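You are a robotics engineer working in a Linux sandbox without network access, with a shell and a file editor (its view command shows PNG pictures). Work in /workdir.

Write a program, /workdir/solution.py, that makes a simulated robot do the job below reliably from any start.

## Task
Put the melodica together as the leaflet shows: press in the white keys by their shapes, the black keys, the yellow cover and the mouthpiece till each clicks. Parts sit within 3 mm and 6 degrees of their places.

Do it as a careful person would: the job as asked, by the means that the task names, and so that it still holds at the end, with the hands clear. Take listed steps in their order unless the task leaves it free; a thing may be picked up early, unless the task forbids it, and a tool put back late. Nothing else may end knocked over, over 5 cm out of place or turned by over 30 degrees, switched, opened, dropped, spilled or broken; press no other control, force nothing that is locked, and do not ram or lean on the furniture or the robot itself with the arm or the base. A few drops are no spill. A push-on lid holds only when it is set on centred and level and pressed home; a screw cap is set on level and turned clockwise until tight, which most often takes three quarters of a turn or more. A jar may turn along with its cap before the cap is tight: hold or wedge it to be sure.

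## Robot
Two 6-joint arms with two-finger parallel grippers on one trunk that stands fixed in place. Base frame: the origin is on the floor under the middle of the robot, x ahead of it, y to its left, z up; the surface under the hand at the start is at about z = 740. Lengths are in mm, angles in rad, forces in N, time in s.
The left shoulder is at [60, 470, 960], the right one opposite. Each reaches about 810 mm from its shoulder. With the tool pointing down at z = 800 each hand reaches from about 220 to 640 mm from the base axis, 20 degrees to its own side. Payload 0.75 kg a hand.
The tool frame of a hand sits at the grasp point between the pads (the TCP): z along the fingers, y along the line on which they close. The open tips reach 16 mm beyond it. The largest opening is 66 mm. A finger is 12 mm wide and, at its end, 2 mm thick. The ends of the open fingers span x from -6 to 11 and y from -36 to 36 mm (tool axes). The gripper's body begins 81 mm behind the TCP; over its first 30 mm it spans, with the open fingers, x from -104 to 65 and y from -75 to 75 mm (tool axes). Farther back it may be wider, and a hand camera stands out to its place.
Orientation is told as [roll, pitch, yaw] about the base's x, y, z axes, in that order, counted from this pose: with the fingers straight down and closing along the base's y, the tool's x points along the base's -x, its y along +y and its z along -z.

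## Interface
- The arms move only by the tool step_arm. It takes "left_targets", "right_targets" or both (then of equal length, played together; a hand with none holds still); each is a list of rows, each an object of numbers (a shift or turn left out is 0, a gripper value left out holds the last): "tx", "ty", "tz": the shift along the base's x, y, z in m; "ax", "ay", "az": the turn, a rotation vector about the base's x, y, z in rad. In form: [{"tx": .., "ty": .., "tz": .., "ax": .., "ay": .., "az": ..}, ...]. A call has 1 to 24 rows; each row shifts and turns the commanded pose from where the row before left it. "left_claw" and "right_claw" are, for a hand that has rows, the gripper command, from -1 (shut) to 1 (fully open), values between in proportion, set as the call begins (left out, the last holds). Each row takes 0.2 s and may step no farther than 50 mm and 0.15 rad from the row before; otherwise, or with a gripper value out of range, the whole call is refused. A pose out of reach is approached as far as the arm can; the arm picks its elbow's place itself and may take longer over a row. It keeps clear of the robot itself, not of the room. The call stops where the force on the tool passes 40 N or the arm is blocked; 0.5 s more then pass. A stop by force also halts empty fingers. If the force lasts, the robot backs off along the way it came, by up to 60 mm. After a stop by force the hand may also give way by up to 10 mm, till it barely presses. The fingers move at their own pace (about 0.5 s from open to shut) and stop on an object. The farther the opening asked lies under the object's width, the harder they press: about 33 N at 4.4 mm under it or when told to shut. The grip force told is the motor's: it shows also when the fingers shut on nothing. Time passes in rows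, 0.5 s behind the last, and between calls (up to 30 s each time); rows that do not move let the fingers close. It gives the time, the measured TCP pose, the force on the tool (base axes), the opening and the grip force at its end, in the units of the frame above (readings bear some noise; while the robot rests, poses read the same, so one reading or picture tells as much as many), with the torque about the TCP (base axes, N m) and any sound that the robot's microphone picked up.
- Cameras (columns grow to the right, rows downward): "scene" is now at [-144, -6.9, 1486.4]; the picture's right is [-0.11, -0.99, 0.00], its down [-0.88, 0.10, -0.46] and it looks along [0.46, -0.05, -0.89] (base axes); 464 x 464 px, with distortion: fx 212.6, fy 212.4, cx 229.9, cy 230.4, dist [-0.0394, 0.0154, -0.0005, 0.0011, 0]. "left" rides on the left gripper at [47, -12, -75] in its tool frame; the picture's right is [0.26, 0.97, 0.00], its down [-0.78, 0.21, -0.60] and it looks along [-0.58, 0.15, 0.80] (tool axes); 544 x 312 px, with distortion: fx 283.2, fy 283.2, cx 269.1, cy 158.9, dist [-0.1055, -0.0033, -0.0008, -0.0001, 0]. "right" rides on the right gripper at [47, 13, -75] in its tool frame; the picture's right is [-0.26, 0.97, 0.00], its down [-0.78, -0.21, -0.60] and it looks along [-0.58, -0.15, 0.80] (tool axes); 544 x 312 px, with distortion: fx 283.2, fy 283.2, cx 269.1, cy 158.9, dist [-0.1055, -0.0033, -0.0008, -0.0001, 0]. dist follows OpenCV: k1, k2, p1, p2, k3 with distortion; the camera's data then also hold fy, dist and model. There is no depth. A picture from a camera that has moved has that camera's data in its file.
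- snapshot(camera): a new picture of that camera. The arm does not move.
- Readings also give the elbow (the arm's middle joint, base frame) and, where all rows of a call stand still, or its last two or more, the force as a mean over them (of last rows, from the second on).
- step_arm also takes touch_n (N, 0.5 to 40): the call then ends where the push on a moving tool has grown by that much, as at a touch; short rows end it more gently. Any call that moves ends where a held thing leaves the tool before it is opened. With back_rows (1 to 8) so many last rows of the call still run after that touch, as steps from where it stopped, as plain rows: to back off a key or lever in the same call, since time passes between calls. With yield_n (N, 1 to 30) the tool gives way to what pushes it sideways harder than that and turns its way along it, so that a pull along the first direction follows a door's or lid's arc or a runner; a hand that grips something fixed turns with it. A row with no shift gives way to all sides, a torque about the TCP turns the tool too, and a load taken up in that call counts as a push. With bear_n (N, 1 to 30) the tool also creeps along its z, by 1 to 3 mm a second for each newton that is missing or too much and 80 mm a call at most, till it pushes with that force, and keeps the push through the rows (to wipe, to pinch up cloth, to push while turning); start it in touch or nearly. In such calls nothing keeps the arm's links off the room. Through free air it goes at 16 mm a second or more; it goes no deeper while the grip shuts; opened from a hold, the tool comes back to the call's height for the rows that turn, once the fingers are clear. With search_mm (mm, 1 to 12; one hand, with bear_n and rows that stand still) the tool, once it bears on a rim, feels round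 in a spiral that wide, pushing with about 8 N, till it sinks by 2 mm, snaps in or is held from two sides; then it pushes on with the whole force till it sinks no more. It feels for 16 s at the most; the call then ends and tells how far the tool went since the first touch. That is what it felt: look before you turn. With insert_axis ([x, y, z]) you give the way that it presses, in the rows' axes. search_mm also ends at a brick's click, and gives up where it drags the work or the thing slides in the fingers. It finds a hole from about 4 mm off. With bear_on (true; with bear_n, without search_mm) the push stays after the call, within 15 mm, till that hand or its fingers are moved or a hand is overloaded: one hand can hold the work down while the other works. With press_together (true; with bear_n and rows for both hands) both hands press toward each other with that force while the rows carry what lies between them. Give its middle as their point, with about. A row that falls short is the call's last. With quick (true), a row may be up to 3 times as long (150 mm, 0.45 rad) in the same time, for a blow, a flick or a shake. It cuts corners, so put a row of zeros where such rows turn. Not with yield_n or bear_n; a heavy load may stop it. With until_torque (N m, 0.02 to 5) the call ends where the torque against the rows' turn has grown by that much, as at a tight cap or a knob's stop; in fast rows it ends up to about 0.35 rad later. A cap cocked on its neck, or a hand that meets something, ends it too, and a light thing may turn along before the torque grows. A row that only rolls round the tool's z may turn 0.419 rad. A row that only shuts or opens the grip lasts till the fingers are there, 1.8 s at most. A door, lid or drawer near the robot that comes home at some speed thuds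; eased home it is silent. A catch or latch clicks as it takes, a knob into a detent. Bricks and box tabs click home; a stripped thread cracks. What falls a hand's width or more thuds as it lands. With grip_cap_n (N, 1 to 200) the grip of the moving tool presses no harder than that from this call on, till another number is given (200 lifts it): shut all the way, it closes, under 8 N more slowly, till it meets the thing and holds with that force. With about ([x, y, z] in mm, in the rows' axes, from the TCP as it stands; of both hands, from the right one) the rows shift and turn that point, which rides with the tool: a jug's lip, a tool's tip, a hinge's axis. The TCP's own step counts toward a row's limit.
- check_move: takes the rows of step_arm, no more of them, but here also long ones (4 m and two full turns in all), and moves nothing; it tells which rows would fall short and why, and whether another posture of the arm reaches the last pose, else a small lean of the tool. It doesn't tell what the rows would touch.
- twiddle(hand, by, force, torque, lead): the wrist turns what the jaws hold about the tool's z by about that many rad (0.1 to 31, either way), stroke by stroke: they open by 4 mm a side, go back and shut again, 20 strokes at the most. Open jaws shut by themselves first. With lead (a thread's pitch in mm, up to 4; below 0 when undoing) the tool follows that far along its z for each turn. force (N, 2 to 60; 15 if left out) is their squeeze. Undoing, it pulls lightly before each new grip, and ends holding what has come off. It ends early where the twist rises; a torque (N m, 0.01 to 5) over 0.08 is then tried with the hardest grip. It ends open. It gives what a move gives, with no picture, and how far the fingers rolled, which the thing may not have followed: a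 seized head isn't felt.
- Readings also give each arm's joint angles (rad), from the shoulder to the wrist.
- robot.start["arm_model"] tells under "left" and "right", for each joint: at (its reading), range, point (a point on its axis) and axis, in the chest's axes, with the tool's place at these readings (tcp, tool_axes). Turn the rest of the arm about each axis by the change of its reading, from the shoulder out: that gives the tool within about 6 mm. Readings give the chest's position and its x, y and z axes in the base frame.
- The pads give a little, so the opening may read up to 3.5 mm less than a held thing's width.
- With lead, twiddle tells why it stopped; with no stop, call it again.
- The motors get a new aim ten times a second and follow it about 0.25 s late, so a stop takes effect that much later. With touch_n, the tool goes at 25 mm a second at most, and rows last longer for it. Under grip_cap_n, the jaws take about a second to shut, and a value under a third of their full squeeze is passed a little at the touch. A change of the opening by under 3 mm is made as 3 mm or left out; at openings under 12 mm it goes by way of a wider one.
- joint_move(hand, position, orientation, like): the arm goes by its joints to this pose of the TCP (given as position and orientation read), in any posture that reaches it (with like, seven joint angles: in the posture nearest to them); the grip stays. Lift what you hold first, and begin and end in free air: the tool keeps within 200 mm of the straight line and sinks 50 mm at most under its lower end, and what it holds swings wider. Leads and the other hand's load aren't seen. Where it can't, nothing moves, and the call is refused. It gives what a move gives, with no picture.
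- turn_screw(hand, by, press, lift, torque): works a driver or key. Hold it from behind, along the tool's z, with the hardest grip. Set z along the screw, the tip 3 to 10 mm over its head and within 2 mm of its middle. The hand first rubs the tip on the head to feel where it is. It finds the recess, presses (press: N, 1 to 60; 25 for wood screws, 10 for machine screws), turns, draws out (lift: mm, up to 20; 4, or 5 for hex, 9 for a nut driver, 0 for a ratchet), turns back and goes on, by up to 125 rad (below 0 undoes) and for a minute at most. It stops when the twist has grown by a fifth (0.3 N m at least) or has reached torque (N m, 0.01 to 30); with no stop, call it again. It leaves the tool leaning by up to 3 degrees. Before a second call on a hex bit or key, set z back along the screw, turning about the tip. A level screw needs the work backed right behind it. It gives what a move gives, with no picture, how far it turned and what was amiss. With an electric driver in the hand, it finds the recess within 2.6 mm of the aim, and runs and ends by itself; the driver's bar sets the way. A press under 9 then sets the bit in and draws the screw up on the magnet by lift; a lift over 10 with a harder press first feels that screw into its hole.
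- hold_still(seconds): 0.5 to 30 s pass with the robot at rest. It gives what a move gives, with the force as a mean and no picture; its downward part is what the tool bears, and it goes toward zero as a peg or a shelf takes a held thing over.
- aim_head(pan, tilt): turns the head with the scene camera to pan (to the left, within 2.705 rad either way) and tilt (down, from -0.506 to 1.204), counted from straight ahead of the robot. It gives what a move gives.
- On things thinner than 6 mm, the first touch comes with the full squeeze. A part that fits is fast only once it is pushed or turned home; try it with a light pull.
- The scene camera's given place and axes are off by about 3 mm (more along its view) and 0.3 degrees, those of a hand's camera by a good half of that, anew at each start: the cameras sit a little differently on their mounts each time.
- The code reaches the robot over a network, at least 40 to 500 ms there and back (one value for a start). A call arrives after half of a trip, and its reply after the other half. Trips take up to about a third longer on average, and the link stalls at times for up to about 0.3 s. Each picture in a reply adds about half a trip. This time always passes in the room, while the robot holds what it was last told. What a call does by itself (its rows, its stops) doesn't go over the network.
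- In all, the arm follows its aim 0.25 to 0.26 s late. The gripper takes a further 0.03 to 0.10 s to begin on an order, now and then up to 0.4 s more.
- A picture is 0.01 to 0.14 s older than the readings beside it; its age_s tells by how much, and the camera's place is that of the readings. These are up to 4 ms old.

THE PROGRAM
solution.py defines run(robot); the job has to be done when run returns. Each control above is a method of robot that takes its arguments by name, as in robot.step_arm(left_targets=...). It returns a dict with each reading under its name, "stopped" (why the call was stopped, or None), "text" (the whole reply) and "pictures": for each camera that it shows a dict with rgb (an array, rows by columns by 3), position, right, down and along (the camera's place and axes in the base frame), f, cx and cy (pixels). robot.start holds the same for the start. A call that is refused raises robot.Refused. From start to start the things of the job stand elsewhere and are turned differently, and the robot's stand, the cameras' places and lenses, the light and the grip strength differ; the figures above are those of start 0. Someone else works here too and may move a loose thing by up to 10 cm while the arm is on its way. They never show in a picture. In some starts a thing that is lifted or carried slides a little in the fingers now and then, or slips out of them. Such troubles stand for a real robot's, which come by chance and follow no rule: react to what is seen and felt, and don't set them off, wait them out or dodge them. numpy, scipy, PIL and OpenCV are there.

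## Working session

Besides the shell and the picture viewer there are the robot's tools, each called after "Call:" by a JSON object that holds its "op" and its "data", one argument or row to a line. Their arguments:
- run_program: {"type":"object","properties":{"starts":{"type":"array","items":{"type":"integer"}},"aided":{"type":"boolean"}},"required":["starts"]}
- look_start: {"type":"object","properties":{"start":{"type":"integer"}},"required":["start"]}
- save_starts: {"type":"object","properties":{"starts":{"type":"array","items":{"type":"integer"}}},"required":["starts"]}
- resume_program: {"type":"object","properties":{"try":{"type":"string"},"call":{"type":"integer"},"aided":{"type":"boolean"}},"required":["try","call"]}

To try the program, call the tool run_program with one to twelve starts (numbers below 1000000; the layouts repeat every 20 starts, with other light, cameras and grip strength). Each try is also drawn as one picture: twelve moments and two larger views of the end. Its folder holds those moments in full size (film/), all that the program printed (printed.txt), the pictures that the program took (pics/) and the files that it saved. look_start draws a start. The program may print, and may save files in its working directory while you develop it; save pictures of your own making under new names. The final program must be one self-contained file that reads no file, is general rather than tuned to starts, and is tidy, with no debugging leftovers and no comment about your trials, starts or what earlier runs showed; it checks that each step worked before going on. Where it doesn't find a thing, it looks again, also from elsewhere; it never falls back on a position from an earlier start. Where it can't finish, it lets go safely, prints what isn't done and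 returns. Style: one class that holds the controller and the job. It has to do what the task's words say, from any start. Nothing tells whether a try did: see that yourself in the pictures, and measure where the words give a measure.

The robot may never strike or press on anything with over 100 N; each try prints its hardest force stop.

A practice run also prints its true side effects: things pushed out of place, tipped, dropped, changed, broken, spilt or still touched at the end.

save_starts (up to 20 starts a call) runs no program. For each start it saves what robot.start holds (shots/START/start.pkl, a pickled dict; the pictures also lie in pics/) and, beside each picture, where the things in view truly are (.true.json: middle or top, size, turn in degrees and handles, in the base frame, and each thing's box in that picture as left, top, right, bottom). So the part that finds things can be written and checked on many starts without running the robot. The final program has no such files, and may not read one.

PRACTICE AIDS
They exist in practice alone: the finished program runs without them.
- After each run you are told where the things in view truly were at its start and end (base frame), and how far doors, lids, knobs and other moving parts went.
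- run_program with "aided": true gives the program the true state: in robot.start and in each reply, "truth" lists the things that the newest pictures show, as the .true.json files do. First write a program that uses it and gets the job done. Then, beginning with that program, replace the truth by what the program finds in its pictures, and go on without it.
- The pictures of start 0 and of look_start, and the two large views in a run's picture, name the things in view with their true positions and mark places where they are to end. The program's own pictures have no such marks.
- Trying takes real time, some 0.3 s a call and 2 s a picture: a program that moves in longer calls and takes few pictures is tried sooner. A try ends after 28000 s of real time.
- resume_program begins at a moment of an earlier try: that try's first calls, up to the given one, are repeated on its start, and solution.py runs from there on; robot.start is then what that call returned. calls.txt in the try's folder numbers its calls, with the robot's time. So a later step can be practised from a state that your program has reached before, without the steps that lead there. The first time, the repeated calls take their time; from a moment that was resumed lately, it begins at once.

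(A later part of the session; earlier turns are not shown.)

```bash
cd /workdir && ls -la . src && wc src/*.py
```

```text
.:
total 184
drwxr-xr-x  9 agent agent  4096 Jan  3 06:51 .
drwxr-xr-x 22 root  root   4096 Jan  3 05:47 ..
drwxr-xr-x  2 agent agent  4096 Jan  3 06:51 __pycache__
-rw-r--r--  1 agent agent   799 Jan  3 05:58 a1.py
-rw-r--r--  1 agent agent   238 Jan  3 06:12 a10.py
-rw-r--r--  1 agent agent  3139 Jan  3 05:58 a2.py
-rw-r--r--  1 agent agent  2703 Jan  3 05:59 a3.py
-rw-r--r--  1 agent agent  1184 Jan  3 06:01 a4.py
-rw-r--r--  1 agent agent  1393 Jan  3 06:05 a5.py
-rw-r--r--  1 agent agent  1152 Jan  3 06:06 a6.py
-rw-r--r--  1 agent agent  2150 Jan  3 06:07 a7.py
-rw-r--r--  1 agent agent   963 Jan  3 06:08 a8.py
-rw-r--r--  1 agent agent  2593 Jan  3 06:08 a9.py
-rw-r--r--  1 agent agent  1409 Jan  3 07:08 b1.py
-rw-r--r--  1 agent agent  1000 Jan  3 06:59 b2.py
-rw-r--r--  1 agent agent   528 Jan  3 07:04 b3.py
-rw-r--r--  1 agent agent   888 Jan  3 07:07 b4.py
-rw-r--r--  1 agent agent   317 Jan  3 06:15 b5.py
-rw-r--r--  1 agent agent  2051 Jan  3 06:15 b6.py
-rw-r--r--  1 agent agent  2965 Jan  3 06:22 b7.py
-rw-r--r--  1 agent agent  2278 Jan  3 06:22 b8.py
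-rw-r--r--  1 agent agent   462 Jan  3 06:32 b9.py
-rw-r--r--  1 agent agent  2959 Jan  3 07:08 dev.py
-rw-r--r--  1 agent agent  1243 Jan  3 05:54 devlib.py
-rw-r--r--  1 agent agent  3907 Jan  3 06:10 exp1.py
-rw-r--r--  1 agent agent  6729 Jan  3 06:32 exp2.py
-rw-r--r--  1 agent agent   676 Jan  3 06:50 exp3.py
-rw-r--r--  1 agent agent 16065 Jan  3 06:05 hyst.pkl
-rw-r--r--  1 agent agent  1066 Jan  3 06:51 mock0.py
-rw-r--r--  1 agent agent   395 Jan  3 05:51 mont.py
drwxr-xr-x  2 agent agent  4096 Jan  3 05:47 pics
-rw-r--r--  1 agent agent   861 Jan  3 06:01 plot.py
drwxr-xr-x 32 agent agent  4096 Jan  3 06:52 runs
-rw-r--r--  1 agent agent   769 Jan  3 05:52 sheet.py
drwxr-xr-x 22 agent agent  4096 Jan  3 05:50 shots
-rw-r--r--  1 agent agent   398 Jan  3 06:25 show.py
-rw-r--r--  1 agent agent   541 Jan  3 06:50 solution.py
drwxr-xr-x  2 agent agent  4096 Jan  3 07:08 src
drwxr-xr-x  3 agent agent  4096 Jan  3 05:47 start0
-rw-r--r--  1 agent agent  2300 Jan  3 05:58 util.py
drwxr-xr-x  2 agent agent  4096 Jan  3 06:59 v

src:
total 92
drwxr-xr-x 2 agent agent  4096 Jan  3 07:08 .
drwxr-xr-x 9 agent agent  4096 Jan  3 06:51 ..
-rw-r--r-- 1 agent agent 12486 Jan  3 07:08 p1_geometry.py
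-rw-r--r-- 1 agent agent  6676 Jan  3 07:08 p2_models.py
-rw-r--r-- 1 agent agent 13629 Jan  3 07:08 p3_vision.py
-rw-r--r-- 1 agent agent 11744 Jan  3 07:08 p4_finding.py
-rw-r--r-- 1 agent agent  2691 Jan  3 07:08 p4g_grasps.py
-rw-r--r-- 1 agent agent 23357 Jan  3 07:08 p5_controller.py
-rw-r--r-- 1 agent agent  3939 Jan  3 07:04 p6_survey.py
  315  1622 12486 src/p1_geometry.py
  137   850  6676 src/p2_models.py
  266  1707 13629 src/p3_vision.py
  241  1508 11744 src/p4_finding.py
   44   370  2691 src/p4g_grasps.py
  447  2567 23357 src/p5_controller.py
   71   464  3939 src/p6_survey.py
 1521  9088 74522 total
```

```bash
cd /workdir && cat src/p1_geometry.py src/p2_models.py
```

```text
"""Assemble the melodica with two arms, guided by model fits in the camera pictures.

Lengths are in mm and angles in rad; a pose is a 4 x 4 matrix. The body's frame
has x from the mouthpiece end along the keyboard, y toward the back wall and z
up from the table. Each part's frame lies parallel to it once the part is home.
"""
import collections
import contextlib
import functools
import itertools
from types import SimpleNamespace as Record

import cv2
import numpy as np
from scipy.linalg import block_diag
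from scipy.sparse.csgraph import connected_components, dijkstra
from scipy.spatial import ConvexHull, cKDTree
from scipy.spatial.transform import Rotation

cv2.setNumThreads(1)
norm = np.linalg.norm
DEG = np.pi / 180
UP = np.array([0.0, 0.0, 1.0])
HANDS = ("left", "right")
OTHER = {"left": "right", "right": "left"}
SIDE = {"left": 1.0, "right": -1.0}


# ---------------------------------------------------------------- poses

def pose(shift=(0, 0, 0), turn=(0, 0, 0)):
    """A pose from a shift and a rotation vector or matrix."""
    turn = np.asarray(turn, float)
    result = np.eye(4)
    result[:3, :3] = turn if turn.ndim == 2 else cv2.Rodrigues(turn)[0]
    result[:3, 3] = shift
    return result


def inverse(p):
    result = np.zeros_like(p)
    result[..., :3, :3] = np.swapaxes(p[..., :3, :3], -1, -2)
    result[..., :3, 3] = -np.einsum("...ji,...j->...i", p[..., :3, :3], p[..., :3, 3])
    result[..., 3, 3] = 1
    return result


def twist(p):
    """Shift and rotation vector of a pose, as six numbers."""
    r = p[:3, :3]
    sine = np.array([r[2, 1] - r[1, 2], r[0, 2] - r[2, 0], r[1, 0] - r[0, 1]]) / 2
    cosine = (np.trace(r) - 1) / 2
    if cosine < -0.9:
        return np.r_[p[:3, 3], Rotation.from_matrix(r).as_rotvec()]
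    size = norm(sine) + 1e-15
    return np.r_[p[:3, 3], sine * np.arctan2(size, cosine) / size]


def untwist(six):
    return pose(six[:3], six[3:])


def carry(p, points):
    """Points given in the frame p, told in its parent frame."""
    return np.asarray(points, float) @ p[:3, :3].T + p[:3, 3]


def shifted(p, shift):
    """The pose moved along its parent's axes."""
    result = p.copy()
    result[..., :3, 3] += shift
    return result


def flat_pose(x, y, z, yaw):
    return pose((x, y, z), (0, 0, yaw))


def yaw_of(p):
    return np.arctan2(p[1, 0], p[0, 0])


def blend(a, b, share):
    return a @ untwist(share * twist(inverse(a) @ b))


def apart(a, b):
    """Distance and angle between two poses."""
    six = twist(inverse(a) @ b)
    return norm(six[:3]), norm(six[3:])


def unit(v):
    return v / (norm(v, axis=-1, keepdims=True) + 1e-12)


def rotations(axis, angles):
    """Rotation matrices about a coordinate axis, for an array of angles."""
    angles = np.asarray(angles, float)
    result = np.zeros(angles.shape + (3, 3))
    i, j = (axis + 1) % 3, (axis + 2) % 3
    result[..., axis, axis] = 1
    result[..., i, i] = result[..., j, j] = np.cos(angles)
    result[..., j, i] = np.sin(angles)
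    result[..., i, j] = -result[..., j, i]
    return result


def far_apart(points, count, first=0):
    """Indices of so many points that lie far from each other."""
    chosen = [first]
    while len(chosen) < min(count, len(points)):
        chosen.append(norm(points[:, None] - points[chosen], axis=2).min(1).argmax())
    return chosen


FINGERS_DOWN = np.diag([-1.0, 1.0, -1.0])


def tool_pose(position, orientation=(0, 0, 0)):
    """A tool pose from a position and roll, pitch and yaw as the robot tells them."""
    return pose(position, Rotation.from_euler("xyz", orientation).as_matrix() @ FINGERS_DOWN)


# ---------------------------------------------------------------- arm kinematics

SHOULDER = {"left": np.array([60.0, 470.0, 960.0]), "right": np.array([60.0, -470.0, 960.0])}
UPPER_ARM, ELBOW_SKEW, FOREARM, HAND_LENGTH = 305.85, 0.19595, 300.0, 199.75
JOINT_LOW = np.array([-2.0, -1.2, 0.40, -2.9, 0.16, -2.92])
JOINT_HIGH = np.array([2.0, 1.19, 2.85, 2.9, 2.12, 2.92])


def forward(hand, q):
    """Tool pose, elbow and wrist for joint angles (any leading dimensions)."""
    q = np.asarray(q, float)
    swing = rotations(2, q[..., 0])
    fore = swing @ rotations(1, q[..., 1] + q[..., 2])
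    elbow = SHOULDER[hand] + UPPER_ARM * (swing @ rotations(1, q[..., 1] + ELBOW_SKEW))[..., 2]
    wrist = elbow + FOREARM * fore[..., 2]
    tool = np.zeros(q.shape[:-1] + (4, 4))
    tool[..., :3, :3] = (fore @ rotations(2, q[..., 3]) @ rotations(1, q[..., 4])
                         @ rotations(2, q[..., 5]))
    tool[..., :3, 3] = wrist + HAND_LENGTH * tool[..., :3, 2]
    tool[..., 3, 3] = 1
    return tool, elbow, wrist


def backward(hand, tool):
    """Joint angles for tool poses, elbow up and wrist bent down."""
    reach = tool[..., :3, 3] - HAND_LENGTH * tool[..., :3, 2] - SHOULDER[hand]
    q = np.zeros(tool.shape[:-2] + (6,))
    q[..., 0] = np.arctan2(reach[..., 1], reach[..., 0])
    cosine = ((reach ** 2).sum(-1) - UPPER_ARM ** 2 - FOREARM ** 2) / (2 * UPPER_ARM * FOREARM)
    bend = np.arccos(np.clip(cosine, -1, 1))
    q[..., 1] = (np.arctan2(norm(reach[..., :2], axis=-1), reach[..., 2]) - ELBOW_SKEW
                 - np.arctan2(FOREARM * np.sin(bend), UPPER_ARM + FOREARM * np.cos(bend)))
    q[..., 2] = bend + ELBOW_SKEW
    fore = rotations(2, q[..., 0]) @ rotations(1, q[..., 1] + q[..., 2])
    rest = np.swapaxes(fore, -1, -2) @ tool[..., :3, :3]
    q[..., 3] = np.arctan2(rest[..., 1, 2], rest[..., 0, 2])
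    q[..., 4] = np.arccos(np.clip(rest[..., 2, 2], -1, 1))
    q[..., 5] = np.arctan2(rest[..., 2, 1], -rest[..., 2, 0])
    return q


def joint_room(q):
    """How far the joints are from their nearest limit; below zero out of reach."""
    return np.minimum(q - JOINT_LOW, JOINT_HIGH - q).min(-1)


def weight_torque(q):
    """About what the arm's own weight asks of each joint, in N m."""
    fore = q[..., 1] + q[..., 2]
    s, c = np.sin(fore), np.cos(fore)
    s4, c4, s5, c5 = np.sin(q[..., 3]), np.cos(q[..., 3]), np.sin(q[..., 4]), np.cos(q[..., 4])
    torque = np.zeros_like(q)
    torque[..., 2] = 3.4 * s + 0.74 * (s * c5 + c * c4 * s5)
    torque[..., 1] = 6.1 * np.sin(q[..., 1] + ELBOW_SKEW) + torque[..., 2]
    torque[..., 3] = -0.74 * s * s4 * s5
    torque[..., 4] = 0.74 * (c * s5 + s * c4 * c5)
    return torque


# ---------------------------------------------------------------- solids

def solid(points):
    """The convex hull of points: its corners, face planes and edges."""
    points = np.asarray(points, float)
    hull = ConvexHull(points)
    edges, faces = [], []
    for i, (simplex, neighbours) in enumerate(zip(hull.simplices, hull.neighbors)):
        for k, j in enumerate(neighbours):
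            if j > i and hull.equations[i, :3] @ hull.equations[j, :3] < 0.99999:
                edges.append(points[np.delete(simplex, k)])
                faces.append(hull.equations[[i, j], :3])
    planes = np.unique(hull.equations.round(5) + 0.0, axis=0)
    return Record(corners=points[hull.vertices], planes=planes,
                  edges=np.array(edges), faces=np.array(faces))


def corners_of(xs, ys, zs):
    return np.array(list(itertools.product(xs, ys, zs)), float)


def box(xs, ys, zs):
    return solid(corners_of(xs, ys, zs))


def ring(centre, axis, radius, count=12):
    """Points on a circle or ellipse round a coordinate axis."""
    angles = np.arange(count) * 2 * np.pi / count
    first, second = np.broadcast_to(radius, 2)
    points = np.tile(np.asarray(centre, float), (count, 1))
    points[:, (axis + 1) % 3] += first * np.cos(angles)
    points[:, (axis + 2) % 3] += second * np.sin(angles)
    return points


def placed(one, p):
    """A solid carried to a pose, without its edges."""
    normals = one.planes[:, :3] @ p[:3, :3].T
    return Record(corners=carry(p, one.corners),
                  planes=np.c_[normals, one.planes[:, 3] - normals @ p[:3, 3]])


def outside(one, points):
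    """How far points lie outside a solid at least; below zero within it."""
    return (points @ one.planes[:, :3].T + one.planes[:, 3]).max(-1)


def skin(solids, step):
    """Points about a step apart on the solids' surfaces, their corners among them."""
    points = [one.corners for one in solids]
    count = sum(map(len, points))
    for one in solids:
        for triangle in one.corners[ConvexHull(one.corners).simplices]:
            cuts = int(2 * np.ptp(triangle, axis=0).max() / step) + 1
            a, b = np.nonzero(np.add.outer(np.arange(cuts + 1), np.arange(cuts + 1)) <= cuts)
            points.append(np.c_[a, b, cuts - a - b] @ triangle / cuts)
    points = np.vstack(points)
    return points[np.union1d(np.arange(count), np.unique(np.round(points / step), axis=0, return_index=True)[1])]


def room(poses, points, solids, most):
    """For each pose of a set of points, how near they come to the solids, up to most mm."""
    poses = np.asarray(poses, np.float32).reshape(-1, 4, 4)
    result = np.full(len(poses), float(most))
    points = np.c_[points, np.ones(len(points))].astype(np.float32)
    for chunk in np.array_split(np.arange(len(poses)), len(poses) * len(points) // 100000 + 1):
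        if not len(chunk):
            continue
        cloud = np.array([(poses[chunk, axis] @ points.T).ravel() for axis in range(3)])
        gaps = np.full(cloud.shape[1], most, np.float32)
        first, last = cloud.min(1), cloud.max(1)
        for one in solids:
            low, high = one.corners.min(0) - most, one.corners.max(0) + most
            if (low < last).all() and (high > first).all():
                near = np.flatnonzero((cloud[2] > float(low[2])) & (cloud[2] < float(high[2])))
                for axis in (0, 1):
                    near = near[(cloud[axis, near] > low[axis]) & (cloud[axis, near] < high[axis])]
                gaps[near] = np.minimum(gaps[near], (one.planes[:, :3] @ cloud[:, near] + one.planes[:, 3:]).max(0))
        result[chunk] = gaps.reshape(len(chunk), -1).min(1)
    return result


def hidden(points, eye, solids, grow=-0.05):
    """Which points one of the solids hides from the eye."""
    result = np.zeros(len(points), bool)
    for one in solids:
        near = points @ one.planes[:, :3].T + one.planes[:, 3] - grow
        far = one.planes[:, :3] @ eye + one.planes[:, 3] - grow
        slope = near - far
        crossing = near / np.where(np.abs(slope) < 1e-9, 1e-9, slope)
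        enter = np.where(slope > -1e-9, crossing, 0).max(1)
        leave = np.where(slope <= -1e-9, crossing, 1).min(1)
        result |= np.maximum(enter, 0) < np.minimum(leave, 1)
    return result


PLAIN, LIGHT, DARK, YELLOW = range(4)


def shape_of(solids, step, tone=PLAIN):
    """A union of solids with points strung along its outer edges; the tone tells how these show."""
    rows = []
    for one in solids:
        for (a, b), faces in zip(one.edges, one.faces):
            count = max(1, int(round(norm(b - a) / step)))
            along = unit(b - a)
            across = unit(np.cross(faces, along))
            across *= -np.sign((across * faces[::-1]).sum(1))[:, None]
            offsets = one.corners - a
            across *= np.where(np.abs(offsets @ faces.T) < 0.01, offsets @ across.T, 0).max(0)[:, None]
            points = a + np.outer((np.arange(count) + 0.5) / count, b - a)
            for other in solids:
                if other is not one:
                    points = points[outside(other, points) > 0.06]
            rows += [np.r_[point, along, faces.ravel(), across.ravel()] for point in points]
    rows = np.array(rows)
    faces = rows[:, 6:12].reshape(-1, 2, 3)
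    corners = np.vstack([one.corners for one in solids])
    return Record(solids=solids, points=rows[:, :3], along=rows[:, 3:6], faces=faces,
                  across=rows[:, 12:].reshape(-1, 2, 3), corners=corners,
                  sharp=(faces[:, 0] * faces[:, 1]).sum(1) < 0.3, tone=np.full(len(rows), tone))


def joined(members):
    """One shape made of several, each given with its pose."""
    fields = {name: np.concatenate([carry(p, getattr(shape, name)) for shape, p in members])
              for name in ("points", "corners")}
    for name in ("along", "faces", "across"):
        fields[name] = np.concatenate([getattr(shape, name) @ p[:3, :3].T for shape, p in members])
    for name in ("sharp", "tone"):
        fields[name] = np.concatenate([getattr(shape, name) for shape, _ in members])
    return Record(solids=[placed(one, p) for shape, p in members for one in shape.solids], **fields)


# ---------------------------------------------------------------- the gripper

TIP = np.array([3.45, 0.0, 15.4])
FULL_OPENING = 66.0


def finger_blades(opening):
    half = opening / 2
    return [solid(np.vstack([corners_of((-1.3, 8.2), s * (half + np.array([0.1, 1.56])), [15.4]),
                             corners_of((-20.4, 18.5), s * (half + np.array([5.3, 25.0])), [-37.15])]))
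            for s in (1, -1)]


def finger_solids(opening):
    half = opening / 2
    knuckle = [(-20.4, -37), (18.5, -37), (25.5, -45), (27.5, -51), (24, -58), (17, -74), (-21, -74), (-28, -55)]
    return finger_blades(opening) + [
        solid([(x, s * (half + y), z) for x, z in knuckle for y in (5.3, 26.5)]) for s in (1, -1)]


def palm_solids(hand):
    camera_y = -13 * SIDE[hand]
    housing = [(-121, -121), (-108, -95), (-98, -95), (-58, -113), (-38, -116), (-38, -136), (-78, -141)]
    return [box((-22, 18), (-77, 77), (-99, -72)),
            solid(np.vstack([corners_of((-41, 33), (-25, 25), (-102, -88)),
                             corners_of((-22, 18), (-77, 77), (-99, -88))])),
            box((17, 63), (camera_y - 12, camera_y + 12), (-95, -71)),
            box((-41, 16), (-26, 26), (-136, -98)),
            solid([(x, y, z) for x, z in housing for y in (-26, 26)]),
            solid(np.vstack([ring((0, 0, z), 2, 45, 8) for z in (-228, -130)]))]


def hand_solids(hand, opening):
    return finger_solids(opening) + palm_solids(hand)


@functools.lru_cache(None)
def hand_points(hand, opening, fine):
    """Points all over a gripper; if fine, they lie close together near the fingertips."""
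    points = [skin(hand_solids(hand, opening), 11 if fine else 24)]
    if fine:
        blades = skin(finger_blades(opening), 2.5)
        points.append(blades[blades[:, 2] > -8])
    return np.vstack(points)


def arm_solids(hand, q, opening):
    tool, elbow, wrist = forward(hand, q)
    forearm = pose(elbow, rotations(2, q[0]) @ rotations(1, q[1] + q[2]))
    return [placed(one, tool) for one in hand_solids(hand, opening)] + [placed(FOREARM_SOLID, forearm)]


FOREARM_RADIUS = 45.0
FOREARM_SOLID = solid(np.vstack([ring((0, 0, z), 2, FOREARM_RADIUS, 8) for z in (-40, FOREARM)]))
TRUNK = [box((-300, 177), (-610, 610), (772, 834))] + [
    solid(np.vstack([ring((*SHOULDER[hand][:2], z), 2, 85, 8) for z in (830, 1010)])) for hand in HANDS]


# ---------------------------------------------------------------- the melodica

PITCH = 21.5
PLATE_Z, BODY_Z, PEG_LENGTH, HOLE_RADIUS = 24.5, 36.5, 9.0, 2.7
WHITE_ORDER = ("L", "M", "R", "L", "M", "M", "R", "L", "M", "R")
TAIL = {"L": (-10.15, 4.7), "M": (-4.7, 4.7), "R": (-4.7, 10.15)}
WHITE_X, WHITE_Y = PITCH * (np.arange(10) - 4.5), -6.5
BLACK_X, BLACK_Y = PITCH * np.array([-4.0, -3, -1, 0, 1, 3, 4]), 16.6
COVER_Y = 49.5
PEGS = {kind: [(0, -36), (np.mean(TAIL[kind]), 36)] for kind in TAIL}
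PEGS.update(black=[(0, -22.1), (0, 24.0)], cover=[(-119, 0), (119, 0)])
KEY_SEATS = ([(kind, pose((x, WHITE_Y, PLATE_Z))) for kind, x in zip(WHITE_ORDER, WHITE_X)]
             + [("black", pose((x, BLACK_Y, PLATE_Z))) for x in BLACK_X])
HOLES = np.array([carry(seat, (*peg, 0)) for kind, seat in KEY_SEATS for peg in PEGS[kind]])


def peg_solids(kind):
    return [solid(np.vstack([ring((*peg, z), 2, radius) for z, radius in ((0, 2.5), (-6.5, 2.5), (-PEG_LENGTH, 1))]))
            for peg in PEGS[kind]]


def white_solids(kind):
    return [box((-10.15, 10.15), (-56, -11.1), (0, 12)), box(TAIL[kind], (-11.1, 56), (0, 12))] + peg_solids(kind)


def black_solids():
    ridge = np.vstack([corners_of((-4.3, 4.3), (-33, 16), [12]), corners_of((-4.3, 4.3), (-27.8, 16), [21])])
    return [box((-4.9, 4.9), (-33, 33), (0, 12)), solid(ridge)] + peg_solids("black")


def mouthpiece_solids():
    profiles = (((0, 5.6), (12.5, 5.6), (14, 4.6)), ((0, 10), (-14, 10), (-20.5, 8.6)),
                ((-20.5, 8.6), (-45.5, 7.1), (-48, 4.8)))
    return [solid(np.vstack([ring((x, 0, 0), 0, radius, 16) for x, radius in profile])) for profile in profiles]


def cover_solids():
    return [solid(np.vstack([corners_of((-134, 134), (-16, 16), (1, 7)),
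                             corners_of((-133, 133), (-15, 15), (0, 8))]))] + peg_solids("cover")


def rack_solids(length, width, rails, height):
    return [box((-length / 2, length / 2), (-width / 2, width / 2), (0, 5))] + [
        box((side * x - 3, side * x + 3), (-width / 2, width / 2), (5, height)) for x in rails for side in (1, -1)]


def hole_rims(centres):
    """The rims of holes in a level face, as a shape."""
    outward = np.tile(ring((0, 0, 0), 2, 1, 8), (len(centres), 1))
    points, up = np.repeat(centres, 8, 0) + HOLE_RADIUS * outward, np.tile(UP, (len(outward), 1))
    return Record(solids=[], points=points, corners=points, along=np.cross(up, outward),
                  faces=np.stack([up, -outward], 1), across=9 * np.stack([outward, -up], 1),
                  sharp=np.ones(len(points), bool), tone=np.full(len(points), LIGHT))


BODY = shape_of([box((side * 108.5, side * 135), (-65, 66.5), (0, BODY_Z)) for side in (1, -1)]
                + [box((-108.5, 108.5), (50.5, 66.5), (0, BODY_Z)),
                   box((-108.5, 108.5), (-64.6, 50.5), (0, PLATE_Z))], 4)
SHAPES = {kind: shape_of(white_solids(kind), 2.5, LIGHT) for kind in TAIL}
SHAPES.update(black=shape_of(black_solids(), 1.8, DARK), cover=shape_of(cover_solids(), 3, YELLOW),
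              mouthpiece=shape_of(mouthpiece_solids(), 2, LIGHT))
WHITE_RACK = shape_of(rack_solids(264, 220, (46, 94), 17), 6)
BLACK_RACK = shape_of(rack_solids(170, 180, (36, 60), 17), 6)
LEAFLET_LEAN = pose(turn=(0, 0.55, 0))
LEAFLET = solid(np.vstack([carry(LEAFLET_LEAN, corners_of((-3, 6), (-215, 215), (0, 307))),
                           corners_of([170], (-215, 215), [0])]))
STANDS = {"cover": [box((side * 80, side * 90), (-23, 23), (-14, 0)) for side in (1, -1)],
          "mouthpiece": [box((-49, 11), (-18, 18), (-16, -10)), box((-22, 8), (-16.5, 16.5), (-16, -4))]}
SOCKET = pose((-135, -18.2, 20.1))
CENTRES = {kind: np.array([0.0, 0, 6]) for kind in SHAPES} | {"black": np.array([0.0, 0, 9]), "mouthpiece": np.array([-17.0, 0, 0])}
JOB = KEY_SEATS + [("cover", pose((0, COVER_Y, BODY_Z))), ("mouthpiece", SOCKET)]
RIMS = hole_rims(np.vstack([HOLES, [(x, COVER_Y, BODY_Z) for x, _ in PEGS["cover"]]]))
# The turns that leave a part as it is, and the way that it goes into its seat.
SYMMETRY = {kind: np.eye(4)[None] for kind in SHAPES} | {
    "cover": np.array([np.eye(4), pose(turn=np.pi * UP)]),
    "mouthpiece": np.array([pose(turn=(turn * DEG, 0, 0)) for turn in range(0, 360, 20)])}
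INWARD = {kind: -UP for kind in SHAPES} | {"mouthpiece": np.array([1.0, 0, 0])}
```

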